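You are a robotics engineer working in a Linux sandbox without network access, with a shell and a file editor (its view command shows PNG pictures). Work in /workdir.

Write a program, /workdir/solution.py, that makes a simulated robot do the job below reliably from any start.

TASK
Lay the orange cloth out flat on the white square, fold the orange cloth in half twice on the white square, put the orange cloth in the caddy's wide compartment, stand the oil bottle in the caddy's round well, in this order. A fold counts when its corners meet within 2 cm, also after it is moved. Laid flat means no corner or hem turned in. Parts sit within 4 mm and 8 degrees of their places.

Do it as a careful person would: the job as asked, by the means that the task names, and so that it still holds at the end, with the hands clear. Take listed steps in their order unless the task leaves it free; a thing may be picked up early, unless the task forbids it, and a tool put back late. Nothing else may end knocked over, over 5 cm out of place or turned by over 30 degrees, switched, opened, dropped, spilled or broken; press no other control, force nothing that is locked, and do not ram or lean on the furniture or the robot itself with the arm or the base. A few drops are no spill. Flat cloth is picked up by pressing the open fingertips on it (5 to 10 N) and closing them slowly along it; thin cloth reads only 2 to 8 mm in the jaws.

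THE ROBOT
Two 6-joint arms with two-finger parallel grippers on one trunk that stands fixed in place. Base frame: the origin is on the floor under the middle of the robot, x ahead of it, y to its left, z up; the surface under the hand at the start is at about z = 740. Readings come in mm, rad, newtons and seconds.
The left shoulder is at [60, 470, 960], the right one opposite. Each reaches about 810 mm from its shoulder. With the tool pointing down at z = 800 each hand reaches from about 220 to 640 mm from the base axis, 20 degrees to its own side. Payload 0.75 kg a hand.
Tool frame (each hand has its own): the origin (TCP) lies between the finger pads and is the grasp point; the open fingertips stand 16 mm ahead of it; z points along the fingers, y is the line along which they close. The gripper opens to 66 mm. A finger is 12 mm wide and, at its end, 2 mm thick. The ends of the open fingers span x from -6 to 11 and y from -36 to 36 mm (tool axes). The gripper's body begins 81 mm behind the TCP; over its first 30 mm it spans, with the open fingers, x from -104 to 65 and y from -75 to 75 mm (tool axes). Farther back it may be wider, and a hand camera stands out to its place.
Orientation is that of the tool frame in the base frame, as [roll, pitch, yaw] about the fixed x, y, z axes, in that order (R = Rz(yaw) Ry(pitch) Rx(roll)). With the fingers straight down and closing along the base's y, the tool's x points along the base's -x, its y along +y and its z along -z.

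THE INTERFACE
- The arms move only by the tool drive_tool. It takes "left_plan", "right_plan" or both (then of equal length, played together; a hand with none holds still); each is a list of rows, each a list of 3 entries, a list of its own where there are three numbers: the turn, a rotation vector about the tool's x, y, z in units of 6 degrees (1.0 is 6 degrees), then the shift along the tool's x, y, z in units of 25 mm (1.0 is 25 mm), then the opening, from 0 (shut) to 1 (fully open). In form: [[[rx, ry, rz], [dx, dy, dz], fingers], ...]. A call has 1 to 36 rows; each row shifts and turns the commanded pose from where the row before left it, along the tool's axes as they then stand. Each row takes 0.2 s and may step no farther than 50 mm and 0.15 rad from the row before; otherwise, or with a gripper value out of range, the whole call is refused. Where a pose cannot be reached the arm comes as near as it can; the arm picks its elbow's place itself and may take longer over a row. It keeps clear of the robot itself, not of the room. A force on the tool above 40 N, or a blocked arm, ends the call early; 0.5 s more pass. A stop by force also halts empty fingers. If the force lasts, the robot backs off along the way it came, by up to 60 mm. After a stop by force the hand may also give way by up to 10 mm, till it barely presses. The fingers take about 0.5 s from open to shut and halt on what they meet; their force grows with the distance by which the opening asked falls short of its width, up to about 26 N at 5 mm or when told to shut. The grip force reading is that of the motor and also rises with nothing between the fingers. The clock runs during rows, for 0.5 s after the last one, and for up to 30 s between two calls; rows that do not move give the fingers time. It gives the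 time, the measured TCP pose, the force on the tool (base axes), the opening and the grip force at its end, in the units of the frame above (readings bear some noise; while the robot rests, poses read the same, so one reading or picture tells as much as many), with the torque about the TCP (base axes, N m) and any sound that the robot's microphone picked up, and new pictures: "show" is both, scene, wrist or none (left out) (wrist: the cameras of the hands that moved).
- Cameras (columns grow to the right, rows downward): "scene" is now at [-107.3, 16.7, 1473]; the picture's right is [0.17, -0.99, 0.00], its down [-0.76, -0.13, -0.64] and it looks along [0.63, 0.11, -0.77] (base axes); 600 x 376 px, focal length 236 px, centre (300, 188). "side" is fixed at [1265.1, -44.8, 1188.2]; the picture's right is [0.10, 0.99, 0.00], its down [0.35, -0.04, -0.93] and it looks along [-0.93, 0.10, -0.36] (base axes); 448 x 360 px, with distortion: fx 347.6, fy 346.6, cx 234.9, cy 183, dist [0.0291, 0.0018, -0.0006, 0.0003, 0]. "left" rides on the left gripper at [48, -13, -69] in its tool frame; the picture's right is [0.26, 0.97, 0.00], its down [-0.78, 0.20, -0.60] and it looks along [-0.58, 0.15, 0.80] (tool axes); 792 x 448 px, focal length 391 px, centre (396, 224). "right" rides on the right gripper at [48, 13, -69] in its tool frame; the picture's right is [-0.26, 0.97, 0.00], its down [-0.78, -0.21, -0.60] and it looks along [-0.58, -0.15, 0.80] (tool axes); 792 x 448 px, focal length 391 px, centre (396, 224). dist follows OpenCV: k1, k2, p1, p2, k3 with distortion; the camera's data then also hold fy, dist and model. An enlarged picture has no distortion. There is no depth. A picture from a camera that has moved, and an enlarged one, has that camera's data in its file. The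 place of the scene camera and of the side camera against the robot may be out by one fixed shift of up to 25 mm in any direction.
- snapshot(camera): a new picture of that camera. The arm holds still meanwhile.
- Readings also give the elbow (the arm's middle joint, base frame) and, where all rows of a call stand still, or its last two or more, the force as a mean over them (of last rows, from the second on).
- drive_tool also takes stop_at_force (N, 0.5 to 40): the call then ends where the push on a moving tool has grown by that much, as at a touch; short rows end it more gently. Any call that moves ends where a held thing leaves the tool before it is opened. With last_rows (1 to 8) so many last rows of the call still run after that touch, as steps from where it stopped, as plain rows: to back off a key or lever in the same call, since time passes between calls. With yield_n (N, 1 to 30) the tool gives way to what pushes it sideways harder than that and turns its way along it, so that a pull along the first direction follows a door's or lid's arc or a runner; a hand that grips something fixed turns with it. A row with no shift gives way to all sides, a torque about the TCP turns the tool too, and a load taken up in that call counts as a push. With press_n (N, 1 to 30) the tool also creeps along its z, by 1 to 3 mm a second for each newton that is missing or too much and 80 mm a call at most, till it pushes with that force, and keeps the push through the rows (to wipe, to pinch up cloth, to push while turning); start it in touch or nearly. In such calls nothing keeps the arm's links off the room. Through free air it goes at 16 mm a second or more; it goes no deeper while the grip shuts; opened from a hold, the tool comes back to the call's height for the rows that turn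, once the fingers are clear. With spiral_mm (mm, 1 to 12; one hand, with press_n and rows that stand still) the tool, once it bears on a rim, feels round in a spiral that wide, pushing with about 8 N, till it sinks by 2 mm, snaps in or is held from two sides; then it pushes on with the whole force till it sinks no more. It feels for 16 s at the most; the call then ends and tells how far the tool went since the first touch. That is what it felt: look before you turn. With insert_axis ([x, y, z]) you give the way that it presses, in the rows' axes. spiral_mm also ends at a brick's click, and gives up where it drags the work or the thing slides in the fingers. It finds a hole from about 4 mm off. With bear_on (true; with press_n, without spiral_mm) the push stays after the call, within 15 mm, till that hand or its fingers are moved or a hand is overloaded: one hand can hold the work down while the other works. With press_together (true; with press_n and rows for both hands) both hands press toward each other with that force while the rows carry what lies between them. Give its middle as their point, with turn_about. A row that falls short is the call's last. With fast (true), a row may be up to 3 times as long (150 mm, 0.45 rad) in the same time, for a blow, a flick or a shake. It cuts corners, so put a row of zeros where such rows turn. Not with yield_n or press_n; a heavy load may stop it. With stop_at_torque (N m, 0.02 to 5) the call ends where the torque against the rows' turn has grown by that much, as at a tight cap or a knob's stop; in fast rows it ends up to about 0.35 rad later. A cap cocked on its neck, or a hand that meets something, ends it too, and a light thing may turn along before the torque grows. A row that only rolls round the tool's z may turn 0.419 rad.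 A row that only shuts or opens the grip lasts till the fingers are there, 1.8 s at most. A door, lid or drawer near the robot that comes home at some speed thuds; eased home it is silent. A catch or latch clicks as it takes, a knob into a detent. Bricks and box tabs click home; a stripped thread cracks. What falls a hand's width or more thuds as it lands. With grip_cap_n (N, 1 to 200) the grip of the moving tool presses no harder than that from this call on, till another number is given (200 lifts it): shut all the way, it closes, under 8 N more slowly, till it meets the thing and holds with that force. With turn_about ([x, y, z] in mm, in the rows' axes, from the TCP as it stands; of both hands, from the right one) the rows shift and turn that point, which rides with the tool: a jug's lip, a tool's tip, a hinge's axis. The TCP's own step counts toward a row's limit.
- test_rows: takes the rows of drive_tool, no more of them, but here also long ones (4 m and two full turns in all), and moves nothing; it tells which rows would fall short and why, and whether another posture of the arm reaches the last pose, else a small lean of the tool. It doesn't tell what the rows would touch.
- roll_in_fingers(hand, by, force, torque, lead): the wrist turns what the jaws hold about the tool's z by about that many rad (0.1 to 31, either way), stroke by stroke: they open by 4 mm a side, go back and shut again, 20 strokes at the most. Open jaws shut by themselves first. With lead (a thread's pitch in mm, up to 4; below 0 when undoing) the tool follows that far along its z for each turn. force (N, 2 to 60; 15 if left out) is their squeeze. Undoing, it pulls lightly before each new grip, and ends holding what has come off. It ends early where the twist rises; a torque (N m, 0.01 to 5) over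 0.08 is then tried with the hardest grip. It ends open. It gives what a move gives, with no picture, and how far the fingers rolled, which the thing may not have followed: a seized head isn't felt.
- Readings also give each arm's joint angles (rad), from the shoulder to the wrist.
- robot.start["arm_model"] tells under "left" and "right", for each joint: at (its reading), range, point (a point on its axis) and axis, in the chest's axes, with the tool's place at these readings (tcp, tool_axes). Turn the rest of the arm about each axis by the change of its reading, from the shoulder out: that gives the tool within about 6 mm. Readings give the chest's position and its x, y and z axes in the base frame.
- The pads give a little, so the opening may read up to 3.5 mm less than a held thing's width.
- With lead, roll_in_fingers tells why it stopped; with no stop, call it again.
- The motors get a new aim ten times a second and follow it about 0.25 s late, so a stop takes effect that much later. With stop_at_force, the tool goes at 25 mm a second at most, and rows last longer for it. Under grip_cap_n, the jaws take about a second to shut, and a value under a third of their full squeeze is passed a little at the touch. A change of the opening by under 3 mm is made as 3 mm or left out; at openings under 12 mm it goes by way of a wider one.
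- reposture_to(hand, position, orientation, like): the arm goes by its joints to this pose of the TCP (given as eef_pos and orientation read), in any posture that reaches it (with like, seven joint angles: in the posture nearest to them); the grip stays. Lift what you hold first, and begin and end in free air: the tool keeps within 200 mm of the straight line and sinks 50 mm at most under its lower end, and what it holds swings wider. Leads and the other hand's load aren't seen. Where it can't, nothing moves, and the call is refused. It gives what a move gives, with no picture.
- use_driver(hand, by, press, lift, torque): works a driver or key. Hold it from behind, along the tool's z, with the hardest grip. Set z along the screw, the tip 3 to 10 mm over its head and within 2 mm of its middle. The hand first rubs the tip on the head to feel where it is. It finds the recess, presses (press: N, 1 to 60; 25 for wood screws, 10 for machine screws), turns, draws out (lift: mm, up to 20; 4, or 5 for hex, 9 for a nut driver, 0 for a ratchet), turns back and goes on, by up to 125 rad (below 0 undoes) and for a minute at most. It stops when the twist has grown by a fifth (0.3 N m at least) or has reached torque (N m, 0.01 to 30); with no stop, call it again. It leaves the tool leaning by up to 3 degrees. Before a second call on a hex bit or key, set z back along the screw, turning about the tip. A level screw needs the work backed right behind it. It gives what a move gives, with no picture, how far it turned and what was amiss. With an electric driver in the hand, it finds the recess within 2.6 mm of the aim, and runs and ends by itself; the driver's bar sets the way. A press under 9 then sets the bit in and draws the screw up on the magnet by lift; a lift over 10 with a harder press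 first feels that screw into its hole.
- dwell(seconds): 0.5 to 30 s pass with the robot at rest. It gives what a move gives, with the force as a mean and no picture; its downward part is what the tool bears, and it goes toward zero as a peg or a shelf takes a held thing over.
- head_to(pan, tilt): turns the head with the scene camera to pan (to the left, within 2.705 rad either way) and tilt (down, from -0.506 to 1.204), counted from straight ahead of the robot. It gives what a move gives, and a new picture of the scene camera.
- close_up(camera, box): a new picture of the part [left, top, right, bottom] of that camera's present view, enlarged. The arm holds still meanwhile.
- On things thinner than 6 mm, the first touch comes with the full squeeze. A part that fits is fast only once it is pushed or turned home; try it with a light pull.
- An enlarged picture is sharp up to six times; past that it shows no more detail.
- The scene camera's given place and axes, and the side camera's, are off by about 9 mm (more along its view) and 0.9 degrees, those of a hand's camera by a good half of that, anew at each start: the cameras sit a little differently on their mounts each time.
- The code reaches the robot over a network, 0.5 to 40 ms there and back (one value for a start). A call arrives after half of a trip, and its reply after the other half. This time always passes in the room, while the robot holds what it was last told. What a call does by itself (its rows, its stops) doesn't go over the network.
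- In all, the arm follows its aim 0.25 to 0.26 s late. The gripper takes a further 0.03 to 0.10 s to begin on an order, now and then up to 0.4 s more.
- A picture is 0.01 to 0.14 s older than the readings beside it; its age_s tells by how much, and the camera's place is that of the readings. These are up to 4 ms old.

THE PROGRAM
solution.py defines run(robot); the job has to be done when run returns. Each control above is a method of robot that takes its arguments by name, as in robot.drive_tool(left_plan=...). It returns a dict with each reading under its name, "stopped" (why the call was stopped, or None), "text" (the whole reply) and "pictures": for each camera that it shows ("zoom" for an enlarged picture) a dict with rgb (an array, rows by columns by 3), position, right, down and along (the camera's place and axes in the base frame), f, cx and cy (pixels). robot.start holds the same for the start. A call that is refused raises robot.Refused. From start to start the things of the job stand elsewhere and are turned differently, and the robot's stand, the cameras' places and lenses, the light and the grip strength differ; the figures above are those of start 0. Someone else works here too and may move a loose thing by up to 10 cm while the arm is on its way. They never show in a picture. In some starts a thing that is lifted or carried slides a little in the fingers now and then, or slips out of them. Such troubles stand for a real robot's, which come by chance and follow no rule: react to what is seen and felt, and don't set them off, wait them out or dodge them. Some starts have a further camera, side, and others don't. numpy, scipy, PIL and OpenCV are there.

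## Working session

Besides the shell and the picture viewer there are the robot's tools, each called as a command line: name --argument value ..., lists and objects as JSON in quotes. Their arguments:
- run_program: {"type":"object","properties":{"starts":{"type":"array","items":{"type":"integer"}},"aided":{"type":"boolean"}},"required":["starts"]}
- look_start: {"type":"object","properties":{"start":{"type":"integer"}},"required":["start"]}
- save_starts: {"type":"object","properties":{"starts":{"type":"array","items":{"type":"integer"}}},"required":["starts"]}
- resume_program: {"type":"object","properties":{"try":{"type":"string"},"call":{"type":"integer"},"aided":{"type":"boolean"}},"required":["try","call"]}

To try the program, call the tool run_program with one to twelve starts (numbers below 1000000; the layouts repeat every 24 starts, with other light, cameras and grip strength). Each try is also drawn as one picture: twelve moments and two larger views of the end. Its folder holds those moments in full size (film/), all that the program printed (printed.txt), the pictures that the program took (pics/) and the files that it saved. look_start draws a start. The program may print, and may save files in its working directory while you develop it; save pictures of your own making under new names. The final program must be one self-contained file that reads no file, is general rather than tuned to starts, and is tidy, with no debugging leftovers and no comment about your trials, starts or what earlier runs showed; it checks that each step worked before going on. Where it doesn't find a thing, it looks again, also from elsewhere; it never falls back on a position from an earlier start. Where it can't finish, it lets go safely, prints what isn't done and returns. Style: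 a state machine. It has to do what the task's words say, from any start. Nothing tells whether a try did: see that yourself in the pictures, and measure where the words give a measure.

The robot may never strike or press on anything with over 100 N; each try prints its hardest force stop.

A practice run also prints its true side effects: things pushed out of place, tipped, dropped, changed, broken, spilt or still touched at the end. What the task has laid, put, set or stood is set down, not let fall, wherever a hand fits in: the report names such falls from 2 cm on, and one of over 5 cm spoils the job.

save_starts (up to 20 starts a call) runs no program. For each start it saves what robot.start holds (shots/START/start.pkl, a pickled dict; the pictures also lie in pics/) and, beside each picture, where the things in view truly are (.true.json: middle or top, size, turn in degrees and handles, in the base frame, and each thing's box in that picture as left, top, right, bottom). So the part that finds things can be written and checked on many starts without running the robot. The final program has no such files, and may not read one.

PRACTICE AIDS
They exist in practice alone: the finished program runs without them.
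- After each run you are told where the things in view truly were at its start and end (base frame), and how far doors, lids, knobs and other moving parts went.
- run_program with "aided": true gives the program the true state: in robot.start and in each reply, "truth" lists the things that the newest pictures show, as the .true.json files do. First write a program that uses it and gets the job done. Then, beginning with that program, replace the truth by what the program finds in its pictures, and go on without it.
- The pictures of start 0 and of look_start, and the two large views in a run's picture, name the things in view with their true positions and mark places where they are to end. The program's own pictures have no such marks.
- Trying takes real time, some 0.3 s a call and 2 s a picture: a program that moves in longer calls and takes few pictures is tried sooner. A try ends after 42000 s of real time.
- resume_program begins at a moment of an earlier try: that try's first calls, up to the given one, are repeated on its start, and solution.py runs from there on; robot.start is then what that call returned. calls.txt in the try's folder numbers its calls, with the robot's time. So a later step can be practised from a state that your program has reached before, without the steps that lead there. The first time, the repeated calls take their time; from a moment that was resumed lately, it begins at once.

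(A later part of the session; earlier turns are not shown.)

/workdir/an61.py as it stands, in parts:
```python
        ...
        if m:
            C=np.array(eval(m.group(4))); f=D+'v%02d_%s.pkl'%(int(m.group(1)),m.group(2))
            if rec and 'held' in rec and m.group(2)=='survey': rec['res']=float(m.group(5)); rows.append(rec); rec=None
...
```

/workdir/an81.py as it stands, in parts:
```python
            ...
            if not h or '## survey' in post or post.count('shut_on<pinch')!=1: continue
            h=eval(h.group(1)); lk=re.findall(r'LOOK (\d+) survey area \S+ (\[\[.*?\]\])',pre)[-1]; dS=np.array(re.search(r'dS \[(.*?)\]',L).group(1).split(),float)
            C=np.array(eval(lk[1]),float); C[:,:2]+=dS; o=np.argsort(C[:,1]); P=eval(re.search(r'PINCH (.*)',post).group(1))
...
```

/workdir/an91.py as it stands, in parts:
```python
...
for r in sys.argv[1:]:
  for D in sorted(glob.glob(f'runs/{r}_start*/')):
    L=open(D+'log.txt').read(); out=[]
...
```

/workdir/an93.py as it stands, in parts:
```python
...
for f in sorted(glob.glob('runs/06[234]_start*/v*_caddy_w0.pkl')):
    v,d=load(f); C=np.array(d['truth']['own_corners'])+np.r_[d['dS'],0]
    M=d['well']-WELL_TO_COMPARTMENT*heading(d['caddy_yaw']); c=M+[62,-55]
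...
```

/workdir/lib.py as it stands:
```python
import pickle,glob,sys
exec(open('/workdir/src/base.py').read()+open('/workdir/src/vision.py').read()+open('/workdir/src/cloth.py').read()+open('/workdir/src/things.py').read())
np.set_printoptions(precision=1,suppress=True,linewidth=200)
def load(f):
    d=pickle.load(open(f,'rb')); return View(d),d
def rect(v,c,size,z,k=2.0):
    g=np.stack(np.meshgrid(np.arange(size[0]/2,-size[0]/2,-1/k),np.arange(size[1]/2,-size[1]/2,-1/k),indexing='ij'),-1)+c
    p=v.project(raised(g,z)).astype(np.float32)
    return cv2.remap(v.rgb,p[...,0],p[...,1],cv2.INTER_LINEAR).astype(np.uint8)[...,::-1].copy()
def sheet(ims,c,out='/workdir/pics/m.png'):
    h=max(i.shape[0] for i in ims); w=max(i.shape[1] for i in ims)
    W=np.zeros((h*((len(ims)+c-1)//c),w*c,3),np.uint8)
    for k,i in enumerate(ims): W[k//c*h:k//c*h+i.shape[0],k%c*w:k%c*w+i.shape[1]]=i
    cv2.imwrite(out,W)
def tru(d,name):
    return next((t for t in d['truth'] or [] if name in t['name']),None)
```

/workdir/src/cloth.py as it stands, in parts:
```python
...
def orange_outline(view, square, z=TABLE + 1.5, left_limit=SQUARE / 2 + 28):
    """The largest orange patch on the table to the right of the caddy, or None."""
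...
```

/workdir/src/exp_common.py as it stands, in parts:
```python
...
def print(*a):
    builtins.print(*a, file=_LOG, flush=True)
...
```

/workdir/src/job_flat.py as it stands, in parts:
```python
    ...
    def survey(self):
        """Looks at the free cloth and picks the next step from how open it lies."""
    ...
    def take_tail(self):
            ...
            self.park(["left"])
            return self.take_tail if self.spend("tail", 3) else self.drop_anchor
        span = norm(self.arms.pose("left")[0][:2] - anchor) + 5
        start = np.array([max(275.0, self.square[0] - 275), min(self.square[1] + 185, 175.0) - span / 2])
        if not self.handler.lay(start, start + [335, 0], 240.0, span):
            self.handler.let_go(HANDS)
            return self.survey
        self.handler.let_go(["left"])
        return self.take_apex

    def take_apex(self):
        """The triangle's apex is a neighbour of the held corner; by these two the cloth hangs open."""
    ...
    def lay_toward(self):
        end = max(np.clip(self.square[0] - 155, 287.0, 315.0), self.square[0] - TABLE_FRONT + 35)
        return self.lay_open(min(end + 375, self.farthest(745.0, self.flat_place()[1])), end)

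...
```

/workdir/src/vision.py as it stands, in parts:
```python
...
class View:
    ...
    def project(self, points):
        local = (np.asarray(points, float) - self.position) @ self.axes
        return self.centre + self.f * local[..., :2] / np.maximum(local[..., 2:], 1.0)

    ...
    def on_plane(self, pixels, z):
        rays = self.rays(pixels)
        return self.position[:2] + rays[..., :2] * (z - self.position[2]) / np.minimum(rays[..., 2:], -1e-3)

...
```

```bash
cd /workdir && for k in 60 66 71 69; do echo "== $k"; grep -A3 '^## survey\|^## lay_\|^## tug\|^## smooth\|^## fold_once' runs/065_start$k/log.txt | grep '^## lay\|^## tug\|^## smooth\|^## fold\|sheet sides\|^LOOK.*survey' | sed 's/ call .*//; s/ real .*//; s/   sheet sides \[[^]]*\]/   /; s/gaps \[[^]]*\]//; s/LOOK //; s/survey area//' | awk '/^##/{printf "\n%s@%d: ",$2,$3; next}{printf "%s", $0}' | sed 's/\[\[[0-9]*, [-0-9]*, 7\([0-9]*\)\], \[[0-9]*, [-0-9]*, 7\([0-9]*\)\], \[[0-9]*, [-0-9]*, 7\([0-9]*\)\], \[[0-9]*, [-0-9]*, 7\([0-9]*\)\]\]/z\1,\2,\3,\4/g; s/  */ /g' | cut -c1-170; done
```

```text
== 60
1 0.25 z41,41,63,41 (0.22, 798.0)
lay_toward@74: 8 0.92 z51,41,41,41 (0.9, 776.0) fill 1.004 cuts [17.6 1.3 -0.1 6.1] wav [29.4 6.3 2.1 1.7] yaw -0.12 mid [-123.3 -20.6]
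lay_toward@98: 10 0.38 z59,42,55,53 (0.35, 777.0)
lay_toward@181: 20 0.98 z45,60,41,50 (0.93, 762.0) fill 0.991 cuts [ 4.8 4.7 3.8 12.1] wav [0.8 3.5 0.7 6. ] yaw -0.04 mid [-121.4 15. ]
smooth_corners@196: 21 0.96 z45,56,41,49 (0.92, 762.0) fill 0.988 cuts [ 4.4 1.3 1.4 11.9] wav [2. 4.6 3.1 1.7] yaw -0.03 mid [-123.7 14.6]
smooth_corners@215: 22 0.96 z44,56,41,49 (0.92, 762.0) fill 0.989 cuts [ 3.7 1.6 2.3 10.9] wav [2.2 4.3 2.9 2.3] yaw -0.03 mid [-124.3 14.5]
lay_away@235: 24 0.98 z53,44,43,41 (0.93, 759.0) fill 0.981 cuts [ 1.3 0.7 23.8 1.3] wav [ 0.8 21.9 1.4 3.1] yaw -0.07 mid [-42.1 3.8]
smooth_corners@249: 25 0.96 z46,44,43,41 (0.93, 756.0) fill 0.982 cuts [ 1.2 -0.6 18.6 1.1] wav [ 0.9 18.6 1.9 3.2] yaw -0.06 mid [-46.9 4.9]
smooth_corners@258: 26 0.97 z46,45,43,41 (0.93, 757.0) fill 0.978 cuts [ 1.1 -1.3 24.5 1.1] wav [ 0.9 22.6 1.9 3.3] yaw -0.07 mid [-44.3 4.5]
lay_away@275: 28 1.03 z42,55,41,48 (1.0, 755.0) fill 0.993 cuts [-0. 9. 3.7 11.4] wav [0.7 2.7 0.6 1.8] yaw -0.02 mid [-61.5 -7.5]
smooth_corners@289: 29 1.01 z42,51,41,49 (0.98, 751.0) fill 0.992 cuts [-0. 0.8 1.5 6. ] wav [2.1 2.7 2.3 1.6] yaw -0.02 mid [-63.5 -8.1]
tug@307: 30 1.02 z41,53,41,49 (1.0, 753.0) fill 0.995 cuts [-0.1 0.9 1.3 7.6] wav [0.5 3.1 1.1 1.4] yaw 0.00 mid [-23.7 -6. ]
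fold_once@317: 
lay_toward@414: 43 1.01 z42,58,41,50 (0.98, 758.0) fill 0.992 cuts [18.7 3.6 0.9 2.7] wav [0.8 4.5 1.3 1.2] yaw -0.04 mid [-126.6 -14.1]
smooth_corners@428: 44 1.01 z42,54,41,50 (0.98, 754.0) fill 0.994 cuts [9.2 3.5 1.1 1.7] wav [0.9 3.9 1.4 2.9] yaw -0.04 mid [-125.4 -13.7]
lay_away@455: 46 1.02 z47,56,52,41 (0.98, 756.0) fill 0.990 cuts [ 3.4 10.3 -1.5 6.9] wav [0.4 4. 0.8 2.9] yaw -0.08 mid [-31.4 -3.8]
smooth_corners@467: 
== 66
1 0.29 z41,41,66,41 (0.23, 796.0)
lay_toward@86: 11 0.97 z48,47,41,41 (0.95, 758.0) fill 0.987 cuts [ 2.5 0.3 4. 24.9] wav [2. 1.5 0.8 7.3] yaw -0.10 mid [-141.6 22.3]
smooth_corners@101: 12 0.97 z48,47,41,42 (0.95, 757.0) fill 0.987 cuts [ 3.1 0.1 4.1 20.5] wav [1.6 1.2 2. 7.3] yaw -0.10 mid [-142.6 21.6]
smooth_corners@110: 13 0.97 z48,47,41,42 (0.95, 756.0) fill 0.988 cuts [ 3.5 -0.4 4.4 16.4] wav [1.4 1.4 3.4 6.2] yaw -0.09 mid [-143.9 21.3]
smooth_corners@120: 14 0.97 z48,47,41,42 (0.95, 756.0) fill 0.990 cuts [ 3.7 0.1 4.1 18.7] wav [1.7 1.2 3.1 6.1] yaw -0.09 mid [-143.2 21.3]
lay_toward@143: 16 1.00 z43,56,47,54 (0.97, 756.0) fill 0.989 cuts [20.6 3.2 19.8 4.9] wav [0.8 6.5 1. 1.2] yaw -0.03 mid [-144.7 -6.9]
smooth_corners@157: 17 0.99 z44,51,42,64 (0.96, 764.0) fill 0.995 cuts [2.6 3. 1. 0.1] wav [1.6 5.7 3. 1.1] yaw -0.02 mid [-148.2 -7.1]
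tug@175: 18 1.02 z42,51,41,67 (0.99, 767.0) fill 1.003 cuts [4.9 3.8 1.3 1. ] wav [0.8 2.9 0.9 0.8] yaw -0.03 mid [-15.3 -8. ]
tug@186: 19 1.03 z42,52,41,67 (0.98, 767.0) fill 1.003 cuts [ 4. 3.7 1.2 -0.1] wav [0.8 3.9 0.7 0.8] yaw -0.01 mid [-24. -11.1]
lay_away@201: 21 1.02 z47,41,52,41 (0.99, 752.0) fill 0.990 cuts [ 4.9 0.2 -0.6 21.9] wav [1. 1.4 0.6 4.5] yaw -0.01 mid [-38.5 -11. ]
smooth_corners@215: 22 1.00 z47,41,47,41 (0.97, 752.0) fill 0.984 cuts [ 4.7 0.4 -2.3 21.6] wav [2. 1.7 1.3 4.5] yaw -0.01 mid [-40.2 -10.5]
smooth_corners@233: 23 0.99 z47,41,47,41 (0.97, 753.0) fill 0.983 cuts [ 3.9 0.4 -1.6 21.4] wav [2.1 1.9 1.7 5.7] yaw -0.01 mid [-39.5 -10.9]
lay_away@250: 25 1.02 z41,58,41,56 (0.99, 758.0) fill 0.989 cuts [ 1. 7.7 2.6 22.4] wav [1.3 2.3 0.6 2.5] yaw 0.10 mid [-54.9 -23.2]
smooth_corners@267: 26 1.01 z42,58,41,66 (0.98, 766.0) fill 0.989 cuts [ 0.8 7.6 1.6 19.8] wav [1.3 1.7 1.6 2.4] yaw 0.10 mid [-55.1 -24.7]
smooth_corners@285: 27 1.01 z42,58,41,66 (0.98, 766.0) fill 0.988 cuts [ 0.8 7.3 1.6 21.4] wav [1.3 1.7 1.5 2.5] yaw 0.10 mid [-55. -24.9]
lay_away@306: 29 1.02 z44,41,48,41 (0.99, 750.0) fill 0.996 cuts [20.8 0.7 15.9 2.2] wav [0.8 3.5 0.8 1.5] yaw 0.02 mid [-55.9 -4.9]
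smooth_corners@320: 30 1.01 z43,41,46,41 (0.98, 750.0) fill 0.991 cuts [21.2 -0.7 14.9 1.4] wav [1.1 3. 1.3 2.3] yaw 0.02 mid [-58.2 -3.4]
smooth_corners@337: 31 1.01 z43,41,46,41 (0.98, 750.0) fill 0.990 cuts [21. -1.1 14. 1.5] wav [1.1 2.9 1.3 2.3] yaw 0.02 mid [-58.2 -3.4]
lay_away@362: 33 1.03 z44,43,41,50 (1.0, 751.0) fill 0.993 cuts [ 1.4 16.3 1.6 13.7] wav [0.9 1.9 0.4 1.8] yaw 0.04 mid [-56.9 -23.7]
smooth_corners@376: 34 1.01 z42,49,41,56 (0.98, 756.0) fill 0.990 cuts [ 1.5 8.8 0.9 13.6] wav [1.4 2.6 1.3 1.9] yaw 0.05 mid [-59.6 -23.4]
smooth_corners@395: 35 1.00 z42,49,41,56 (0.97, 756.0) fill 0.989 cuts [ 1.6 8.8 1.1 12.5] wav [1.4 2.7 1.6 2.2] yaw 0.05 mid [-59.1 -24. ]
lay_toward@414: 37 1.03 z51,41,47,41 (1.0, 751.0) fill 0.994 cuts [13.5 0.1 4.6 7. ] wav [2.1 3. 1.3 1.8] yaw -0.08 mid [-124.6 -22. ]
smooth_corners@428: 38 1.01 z50,41,46,41 (0.98, 750.0) fill 0.993 cuts [12.2 -1. 2.7 4.5] wav [3.7 2.8 0.6 1.9] yaw -0.08 mid [-126.2 -21.6]
tug@446: 39 1.03 z49,41,46,41 (1.0, 749.0) fill 0.996 cuts [11.7 -0.3 2.1 2.8] wav [1.1 2.2 0.4 1.3] yaw -0.02 mid [-22.6 -5.1]
fold_once@457: 
== 71
1 0.31 z41,41,44,41 (0.27, 795.0)
lay_toward@81: 9 0.99 z44,50,51,53 (0.98, 759.0) fill 0.996 cuts [ 0.2 2.6 -0.1 6.3] wav [1.1 3. 1.3 0.9] yaw -0.00 mid [-119.4 -2.8]
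lay_away@103: 11 1.02 z41,45,41,41 (0.99, 748.0) fill 1.002 cuts [2.7 2.7 3.7 1.1] wav [0.9 1.4 0.7 1.5] yaw -0.04 mid [-54.5 -10.7]
smooth_corners@117: 12 1.01 z41,41,41,41 (0.98, 748.0) fill 1.000 cuts [2.7 3.6 3.9 1.4] wav [1.2 2. 1. 1.7] yaw -0.04 mid [-55.9 -11. ]
tug@126: 13 1.03 z41,41,41,41 (1.0, 746.0) fill 1.001 cuts [2.2 2.2 4.1 1.5] wav [1. 1.5 0.6 0.9] yaw -0.02 mid [-22.1 -14.8]
fold_once@135: 
lay_toward@284: 33 1.00 z48,41,47,41 (0.96, 757.0) fill 0.981 cuts [ 2.7 23. -0.5 16.5] wav [1.2 5.5 1.2 8.9] yaw -0.10 mid [-139. -6.2]
smooth_corners@299: 34 0.99 z48,41,47,41 (0.96, 751.0) fill 0.980 cuts [ 2.6 22. -0.6 16.7] wav [1.6 6.3 1. 7.1] yaw -0.10 mid [-142.2 -5.5]
smooth_corners@317: 35 0.99 z48,41,47,41 (0.96, 751.0) fill 0.980 cuts [ 2.6 22. -0.3 16.6] wav [2. 7.1 1.2 7.7] yaw -0.10 mid [-142.2 -5.6]
lay_toward@341: 37 1.00 z41,48,41,49 (0.97, 754.0) fill 0.979 cuts [28.5 2.2 19.3 4.5] wav [3.8 1.9 1.4 2. ] yaw -0.03 mid [-136.6 -31.3]
smooth_corners@355: 38 1.00 z41,60,41,65 (0.97, 765.0) fill 0.991 cuts [13.9 5.8 9.6 4.5] wav [2.6 2.7 1.2 1.7] yaw -0.04 mid [-139.4 -33.6]
smooth_corners@373: 39 1.00 z41,58,41,66 (0.97, 766.0) fill 0.993 cuts [10.3 5.2 5.5 4.3] wav [3.7 3.8 1.5 2.7] yaw -0.04 mid [-139. -33.3]
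smooth_corners@393: 40 1.00 z41,60,41,66 (0.96, 766.0) fill 0.991 cuts [11.5 6. 5.4 4.3] wav [3.9 3.7 1.3 3.8] yaw -0.04 mid [-138.4 -32.5]
lay_away@415: 42 1.02 z49,56,47,41 (0.99, 756.0) fill 0.990 cuts [ 5. 12.6 2.6 13. ] wav [2.9 3.8 1.7 7.2] yaw 0.03 mid [-51.2 -25.4]
smooth_corners@427: 43 1.01 z49,49,45,41 (0.97, 754.0) fill 0.988 cuts [ 5.1 1. 2.5 11.1] wav [3.4 2.5 0.9 8.4] yaw 0.02 mid [-52.9 -25.4]
smooth_corners@444: 44 1.01 z49,49,45,41 (0.97, 753.0) fill 0.989 cuts [ 5.2 1.3 2.5 11.2] wav [3.3 2.9 1.1 9.6] yaw 0.03 mid [-53.3 -25.8]
lay_away@461: 
== 69
1 0.17 z41,41,56,43 (0.19, 799.0)
lay_toward@150: 18 0.50 z52,45,50,41 (0.48, 767.0)
lay_toward@214: 25 0.88 z54,44,55,47 (0.87, 770.0) fill 0.985 cuts [ 2.6 17.9 -0.7 6.2] wav [6.9 7. 2. 6.2] yaw -0.11 mid [ 24.1 -34.3]
lay_away@237: 27 1.00 z44,44,41,49 (0.97, 752.0) fill 0.994 cuts [ 3.2 16.3 5.3 9.3] wav [0.8 5.3 1.1 1.4] yaw -0.00 mid [ 40.9 -21.8]
smooth_corners@253: 28 0.98 z43,43,41,48 (0.96, 752.0) fill 0.993 cuts [3.7 3.9 2.8 5.8] wav [1.9 6. 1. 1.7] yaw 0.00 mid [ 39.6 -22.9]
tug@271: 29 1.01 z41,41,41,48 (0.99, 749.0) fill 0.999 cuts [2.3 3.8 3.9 8.3] wav [0.7 4.4 0.9 1.3] yaw 0.02 mid [19.8 -5.8]
lay_away@290: 31 1.02 z51,44,51,46 (0.98, 751.0) fill 0.994 cuts [ 4.8 0. 20.3 5. ] wav [0.6 3.2 0.7 0.9] yaw -0.05 mid [39.5 -3.7]
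smooth_corners@301: 32 1.01 z49,49,51,45 (0.97, 752.0) fill 0.995 cuts [ 4. -0.1 9.5 1.7] wav [1.1 5.2 1.2 0.7] yaw -0.04 mid [39.5 -4.5]
tug@319: 33 1.02 z49,49,51,47 (0.97, 752.0) fill 0.997 cuts [ 5.1 -0.1 10.1 3.4] wav [0.9 4. 0.8 1.6] yaw 0.01 mid [ 20.9 -15.3]
smooth_corners@329: 34 1.02 z49,57,51,47 (0.97, 757.0) fill 0.997 cuts [ 5.1 -1. 6. 2.6] wav [0.8 4.3 1.3 1.5] yaw 0.01 mid [ 19.8 -15.8]
fold_once@337: 
```

```bash
cd /workdir && cat > an94.py <<'E'
# apex picture and the outcome of the first lay after it
from lib import *
import re
ims=[]
for r in sys.argv[1:]:
  for D in sorted(glob.glob(f'runs/{r}_start*/')):
    L=open(D+'log.txt').read()
    for m in re.finditer(r'## take_apex[^#]*?LOOK (\d+) take_apex[^#]*## lay_toward[^#]*## survey[^#]*?LOOK (\d+) survey',L):
        nxt=re.search(r'## (lay_\w+|take_tip|fold_once)',L[m.end():]); nxt=nxt.group(1) if nxt else ''
        if nxt=='lay_away' : continue
        for n,tag in zip(m.groups(),('take_apex','survey')):
            v,d=load(D+'v%02d_%s.pkl'%(int(n),tag)); C=np.array(d['truth']['own_corners'])+np.r_[d['dS'],0]; o=orange_outline(v,d['square']); c=(o.points.min(0)+o.points.max(0))/2
            im=rect(v,c,(370,420),742,.78); im=np.ascontiguousarray(np.clip(im*(200/np.percentile(im,90)),0,255).astype(np.uint8))
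            for p in C:
                g=v.on_plane(v.project(p),742); cv2.circle(im,(int((c[1]+210-g[1])*.78),int((c[0]+185-g[0])*.78)),2,(255,0,0),-1)
            cv2.putText(im,D[5:8]+'/'+D[14:-1]+' '+n+' '+nxt,(2,14),0,.5,(255,0,0),1); ims.append(im)
sheet(ims,6); print(len(ims))
E
python3 an94.py 064 065
```

```text
18
```

View /workdir/pics/m.png

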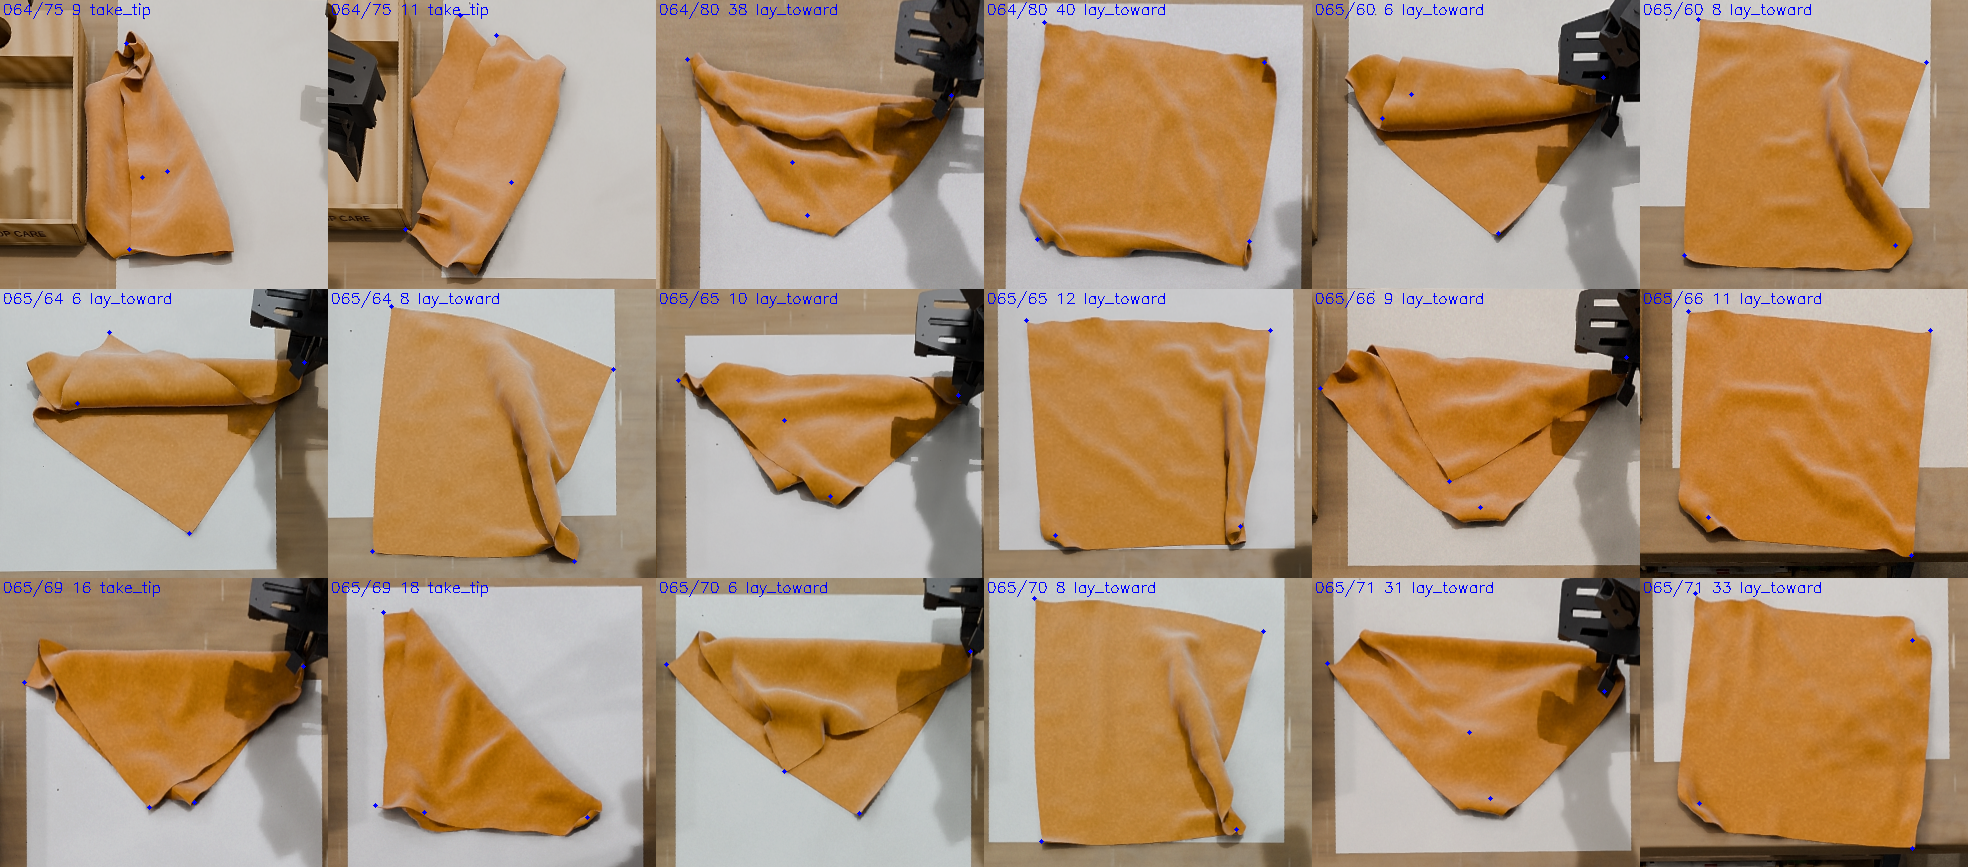

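```bash
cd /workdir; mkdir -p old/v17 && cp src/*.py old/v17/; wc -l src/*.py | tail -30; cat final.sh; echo
```

```text
     8 src/r31.py
     6 src/r32.py
     6 src/r33.py
    10 src/r34.py
    26 src/r35.py
    25 src/r36.py
    10 src/r37.py
     8 src/r38.py
     5 src/r39.py
    85 src/r4.py
    15 src/r40.py
    24 src/r41.py
    23 src/r42.py
    36 src/r43.py
    19 src/r44.py
    24 src/r45.py
    47 src/r5.py
    31 src/r6.py
    72 src/r7.py
    24 src/r8.py
    18 src/r9.py
    27 src/stack.py
    99 src/things.py
   234 src/vision.py
   141 src/x1.py
    11 src/x2.py
    49 src/x3.py
    57 src/x4.py
    55 src/x5.py
  3524 total
#!/bin/sh
cd /workdir; cat src/base.py src/vision.py src/cloth.py src/things.py src/handling.py src/grip.py src/job_look.py src/job_flat.py src/job_fold.py src/job_bottle.py src/main.py > solution.py; python3 -m py_compile solution.py
```

```bash
cd /workdir; cat src/job_look.py src/job_fold.py
```

```text
# ---------------------------------------------------------------- the job

NEAR, FAR = (3, 0), (2, 1)  # the corners for the left and the right hand
TIME_LIMIT, REFOLD_LIMIT = 2200.0, 1400.0  # seconds
CORNERS_MEET = 26.8
STOWED_CORNER = np.array([72.0, -66.0])  # where the corners come to lie, from the compartment's middle
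TURNED_IN = 9.5  # a corner that looks cut off by more is folded
CURLED = {3: 4.3, 0: 6.0}  # a near corner that looks cut off by more points up
SCOOPS = ((14, 12, 3.3), (16, 12, 3.3), (12, 12, 3.3), (18, 12, 3.3), (15, 10, 2.8),
          (20, 10, 2.8), (22, 4, 2.0), (28, 0, 2.0))  # depth, rise and thinnest hold


class Job:
    """A state machine: each state is a method that acts, checks the outcome and gives the next state, or None."""

    STEPS = ("lay the cloth flat on the square", "fold it in half twice", "put it in the caddy", "stand the bottle in the well")
    HEAD_POSES = ((0.0, 0.85), (-0.25, 0.95), (0.25, 0.75))

    def __init__(self, robot):
        self.robot = robot
        self.arms = Arms(robot)
        self.eyes = Eyes(robot, self.arms)
        self.handler = Handler(self.arms)
        self.done = [False] * len(self.STEPS)
        self.spent = collections.Counter()
        self.random = np.random.default_rng(0)
        self.square, self.view, self.cloth = None, None, None
        self.well, self.caddy_yaw, self.grip = None, 0.0, None
        self.just_held, self.flaps, self.cuts = [], [], None
        self.wear = np.zeros(4)  # how often each corner has been pinched
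        self.spine_end, self.inset = None, 0.0

    def run(self):
        state = self.find_square
        while state and (self.arms.last["time_s"] < TIME_LIMIT or self.done[0]):
            try:
                state = state()
            except self.robot.Refused:
                state = self.start_over if self.spend("refusal", 3) else None
        try:
            self.free_hands()
            self.step_aside()
            self.park(["right"])
        except self.robot.Refused:
            print("Not done: take the hands clear")
        for step, done in zip(self.STEPS, self.done):
            if not done:
                print("Not done:", step)

    def spend(self, what, most):
        """Counts an attempt; False once there have been too many."""
        self.spent[what] += 1
        return self.spent[what] <= most

    def begin_anew(self):
        self.done = [False] * len(self.STEPS)
        self.spent["lay"] = self.spent["short"] = 0

    def free_hands(self):
        if self.grip:
            self.leave_bottle()
        if self.handler.held:
            self.handler.let_go(list(self.handler.held))

    def start_over(self):
        for hand in HANDS:
            self.arms.take_over(hand)
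        self.free_hands()
        return self.find_square if self.square is None else self.take_bottle if self.done[2] else self.survey

    # ------------------------------------------------------------ moving about and looking

    def park(self, hands=HANDS, wide=True):
        """Lifts the hands and takes them to the sides, out of the scene camera's way."""
        paths = {}
        for hand in hands:
            tip, axes = self.arms.aim(hand)
            place = np.array([340.0, 470.0 * SIDE[hand], 1010.0])
            if not wide:
                place = np.array([np.clip(tip[0], 330.0, 520.0), self.square[1] + 250.0 * SIDE[hand], 900.0])
                place[1] = SIDE[hand] * max(SIDE[hand] * place[1], 230.0)
            if norm(tip - place) > 30:
                paths[hand] = [(raised(tip, max(tip[2], 840.0)), axes), (place, attitude(-0.3 * SIDE[hand]), 36.0)]
        if paths:
            self.arms.move(paths, speed=240)
        for hand in hands:
            if hand in self.arms.unsure or norm(self.arms.miss(hand)) > 14:
                self.arms.take_over(hand)

    def step_aside(self):
        """Takes the left hand out of the view of the caddy and the bottle."""
        tip, axes = self.arms.aim("left")
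        place = np.array([290.0, 610.0, 1030.0])
        if norm(tip - place) > 30:
            self.arms.move({"left": [(raised(tip, max(tip[2], 930.0)), axes), (place, attitude(0.5))]}, speed=240)

    def find_square(self):
        """Finds the white square, and from the hands' pictures of it how the arms and cameras truly sit."""
        self.park()
        self.eyes.turn_head(*self.HEAD_POSES[self.spent["square"]])
        middle = rough_square(self.eyes.scene(raised(rectangle(np.array([520.0, 20.0]), (680, 800)), TABLE)))
        if middle is not None:
            scene = self.eyes.scene(raised(rectangle(middle, SQUARE + 130), TABLE))
            self.square = self.eyes.calibrate(middle, scene, self.shots_around(middle))
        if self.square is not None:
            return self.take_tip
        return self.find_square if self.spend("square", len(self.HEAD_POSES) - 1) else None

    def shots_around(self, middle):
        shots = {hand: [] for hand in HANDS}
        for around, distance, height in ((1.6, 370, 260), (2.4, 270, 330), (1.4, 250, 280), (1.8, 220, 180)):
            paths = {}
            for hand in HANDS:
                tip = raised(middle + distance * heading(SIDE[hand] * around), TABLE + height + 20 * self.spent["square"])
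                tip[0] = np.clip(tip[0], 290.0, 560.0)
                toward = middle - tip[:2]
                paths[hand] = [(tip, attitude(bearing(toward), np.arctan2(norm(toward), height) - 0.42), FULL_OPEN)]
            self.arms.move(paths, speed=240)
            self.arms.rest(HANDS, show="wrist")
            for hand in HANDS:
                shots[hand].append(self.eyes.raw_wrist(hand))
        return shots

    def see_cloth(self):
        zone = rectangle(self.square + [0, -170], (680, 820))
        outline = orange_outline(self.eyes.scene(raised(zone, TABLE)), self.square)
        if outline is not None:
            low, high = outline.points.min(0), outline.points.max(0)
            zone = rectangle((low + high) / 2, np.maximum(high - low + 70, (200, 460)))
            self.view = self.eyes.scene(raised(zone, TABLE))
            outline = orange_outline(self.view, self.square) or outline
        self.cloth = outline
        return outline

    def look_down(self, hand, place, back, z, tilt):
        """A hand's picture from above a place."""
        yaw = radial(hand, place)
        spot, tip = place - back * heading(yaw), self.arms.aim(hand)[0]
        height = max(z, TABLE + BOTTLE_HEIGHT + 45)
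        self.arms.move({hand: [(raised(tip, max(tip[2], height)),),
                               (raised(spot, height), attitude(yaw, tilt), FULL_OPEN), (raised(spot, z),)]})
        self.arms.rest([hand], show="wrist")
        return self.eyes.wrist(hand)

    def look_beside(self, place):
        """The right hand's close-up of a place on the table, from low on its right."""
        tip = raised(place - [0, 55], TABLE + 25)
        self.arms.move({"right": [(tip + 85 * UP, attitude(np.pi / 2), FULL_OPEN), (tip,)]})
        self.arms.rest(["right"], show="wrist")
        view = self.eyes.close_up("right", self.eyes.wrist("right"), raised(rectangle(place + [-7, 17], (90, 100)), TABLE))
        self.park(["right"])
        return view

    def caddy_views(self):
        """Pictures of the caddy and the bottle: the scene camera's, and as long as more are wanted, the left hand's."""
        self.step_aside()
        yield self.see_caddy()
        for offset in ((20, 420), (100, 300), (-60, 560)):
            view = self.look_down("left", self.square + offset, 0.0, TABLE + 300, 0.55)
            self.note_caddy(view)
            yield view
        self.step_aside()

    def see_caddy(self):
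        view = self.eyes.scene(raised(rectangle(self.square + [20, 420], (520, 560)), CADDY_TOP))
        self.note_caddy(view)
        return view

    def note_caddy(self, view):
        """Finds the well and the caddy's heading; a well that is hidden keeps its last place."""
        well = find_well(view, self.square + [100, 330], 140)
        if well is not None:
            self.well, self.caddy_yaw = well, caddy_yaw(view, well)

    def find_caddy(self):
        return any(self.well is not None for _ in self.caddy_views())

    def on_table(self, pinch):
        offset = pinch.middle - self.square
        return bool(pinch.stance) and offset[0] > 14 - TABLE_FRONT and offset[1] > 14 - TABLE_RIGHT

    # ------------------------------------------------------------ states that fold the cloth and put it away

    def fold_once(self):
        """Lifted by the middles of its side hems, the cloth hangs in half; it is laid down so, spine first."""
        arms, sheet = self.arms, Sheet(self.cloth)
        corners = [self.cloth.hem_end(corner, other) for corner, other in zip(sheet.corners, sheet.corners[::-1])]
        pinches = []
        for hand, near, far in (("left", 3, 2), ("right", 0, 1)):
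            along = unit(corners[far] - corners[near])
            middle = (corners[near] + corners[far]) / 2
            pinches.append(Pinch.along_hem(hand, middle, along, self.cloth.middle - middle, 11.0, 40.0, True))
        if not all(map(self.on_table, pinches)):
            return self.take_hem
        if pinches[0].yaw < 0:
            pinches[0].face_about()  # the left hand needs half a turn to the right for the second fold
        if not self.handler.pinch(pinches):
            self.handler.let_go(HANDS)
            return self.survey
        self.inset = self.cloth.depth(arms.pose("left")[0]) + 40.0 * abs(pinches[0].tilt)  # a slanted pleat swings the flap farther
        span = norm(arms.pose("left")[0] - arms.pose("right")[0])
        room = (SQUARE - np.mean(sheet.sides[1::2])) / 2 - 8
        end = np.array([max(self.square[0] - 158, 345.0 if self.square[1] > -30 else 0.0),
                        self.square[1] + np.clip(60 - self.square[1], 8 - room, room)])
        start = np.array([np.clip(self.farthest(720.0, end[1]), end[0] + 200, end[0] + 300), end[1]])
        if not self.handler.lay(start, end, np.mean(sheet.sides[::2]) / 2 - 15, span + 6, ease=4.0, slack=11.0):
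            self.handler.let_go(HANDS)
            return self.survey
        self.spine_end = arms.pose("right")[0][:2]
        self.handler.let_go(["right"], sweep=(-22.0, 0.0))
        return self.fold_twice

    def fold_twice(self):
        """The left hand, which has kept its hold, folds the strip's left half onto the right one."""
        self.park(["right"])
        sheet = Sheet(self.cloth) if self.see_cloth() else None
        start = self.arms.pose("left")[0][:2]
        along = unit(self.spine_end - start)
        edge = sheet and crossing((start, along), (sheet.corners[0], unit(sheet.corners[1] - sheet.corners[0])))
        if edge is None or norm(edge - self.spine_end) > 35 or not 125 < sheet.sides[0] < 175:
            self.handler.let_go(["left"])
            return self.survey
        stretch = max(norm(edge - SHOULDER["left"][:2]) - 707, 0.0)  # so does the lean that a long reach forces on the hand
        flare = np.clip((sheet.corners[1] - sheet.corners[0]) @ along, -4.5, 5.5)  # the free corners are the ones to meet
        allowance = np.array([3.4, 1.7] if norm(self.spine_end - start) > 282 else [8.9, -0.8])  # for a long or a short strip
        self.handler.fan(edge + turned(allowance + [1.2 * flare - self.inset - stretch / 4, -flare], bearing(along)))
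        self.spent["spine"] = 0
        return self.pat_corner

    def pat_corner(self):
        """A finger smooths down the four corners, where a curled one would prop up the others."""
        self.step_aside()
        if self.see_cloth() is None:
            return self.survey
        sheet = Sheet(self.cloth)
        pinch = Pinch("right", sheet.corners[1] - 3.0 * sheet.inward[1], sheet.inward[1], FULL_OPEN)
        if self.on_table(pinch):
            self.handler.smooth([pinch])
            self.park(["right"])
        return self.check_quarter

    def check_quarter(self):
        self.step_aside()
        if self.see_cloth() is None:
            return self.survey
        sides = Sheet(self.cloth).sides
        if sides.min() < 130 or sides.max() > 185:
            return self.survey
        return self.take_spine if self.done[1] else self.check_corners

    def check_corners(self):
        sheet = Sheet(self.cloth)
        spread = corner_spread(self.look_beside(sheet.corners[1]), sheet.corners[1], sheet.yaw)
        self.done[1] = spread is None or spread < CORNERS_MEET
        return self.take_spine if self.done[1] or self.arms.last["time_s"] > REFOLD_LIMIT else self.shake_out

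    def shake_out(self):
        """A fold that has missed is undone by a pleat of its top corner, to be made anew."""
        self.begin_anew()
        if self.see_cloth() is None:
            return self.survey
        sheet = Sheet(self.cloth)
        pinch = Pinch("right", sheet.corners[1] + 24 * sheet.inward[1], sheet.inward[1], 33.0)
        return self.draw_out(pinch) if self.on_table(pinch) else self.take_tip

    def take_spine(self):
        """The left hand takes the middle of the last fold, which faces the caddy and wraps all the layers."""
        if not self.find_caddy():
            return None
        if not self.spend("spine", len(SCOOPS)):
            return self.shake_out
        corners = Sheet(self.cloth).corners
        depth, rise, thinnest = SCOOPS[self.spent["spine"] - 1]
        self.handler.scoop(corners[2:].mean(0), turned(unit(corners[2] - corners[3]), -np.pi / 2), depth, rise)
        if self.handler.holds("left") and self.arms.width("left") > thinnest:
            return self.stow_cloth
        self.handler.slip_off(["left"])
        return self.check_quarter

    def stow_cloth(self):
        """Trailing behind the hand, the folded cloth slides over the caddy's wall and sinks into the compartment.

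        The hand rights itself on the way, since a leaning gripper would reach as far as the bottle.
        """
        arms = self.arms
        tip, axes = arms.aim("left")
        arms.move({"left": [(raised(tip[:2] - 30 * unit(axes[:2, 2]), TABLE + 38),)]}, speed=110)
        middle, way = self.well - WELL_TO_COMPARTMENT * heading(self.caddy_yaw), heading(self.caddy_yaw + np.pi / 2)
        path = ((-175, 75, SCOOP_LEAN), (-70, 66, 0.7), (-20, 44, 0.4), (20, 34, 0.1), (55, 34, 0.08))
        self.handler.put_down({"left": [(raised(middle + gone * way, TABLE + height), leant(attitude(self.caddy_yaw), -way, lean))
                                        for gone, height, lean in path]}, 85)
        self.handler.let_go(["left"], floor=CADDY_FLOOR + 6)
        return self.check_stowed

    def check_stowed(self):
        """A quarter that covers the middle of the compartment's floor lies within its walls."""
        self.step_aside()
        if self.see_cloth():
            return self.check_quarter
        if len(covered_floor(self.see_caddy(), self.well, self.caddy_yaw)) < 6:
            return self.survey
        self.done[2] = True
        return self.take_bottle

    def stowed_corner(self):
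        return self.well + turned(STOWED_CORNER - [WELL_TO_COMPARTMENT, 0], self.caddy_yaw)

    def take_out(self):
        """A fold that has come apart in the caddy is taken out by a pleat of its top corner, to be made anew."""
        self.begin_anew()
        inward = heading(self.caddy_yaw + 0.75 * np.pi)
        return self.bring(Pinch("left", self.stowed_corner() + 30 * inward, inward, 33.0, floor=CADDY_FLOOR + 2), 230.0)
```

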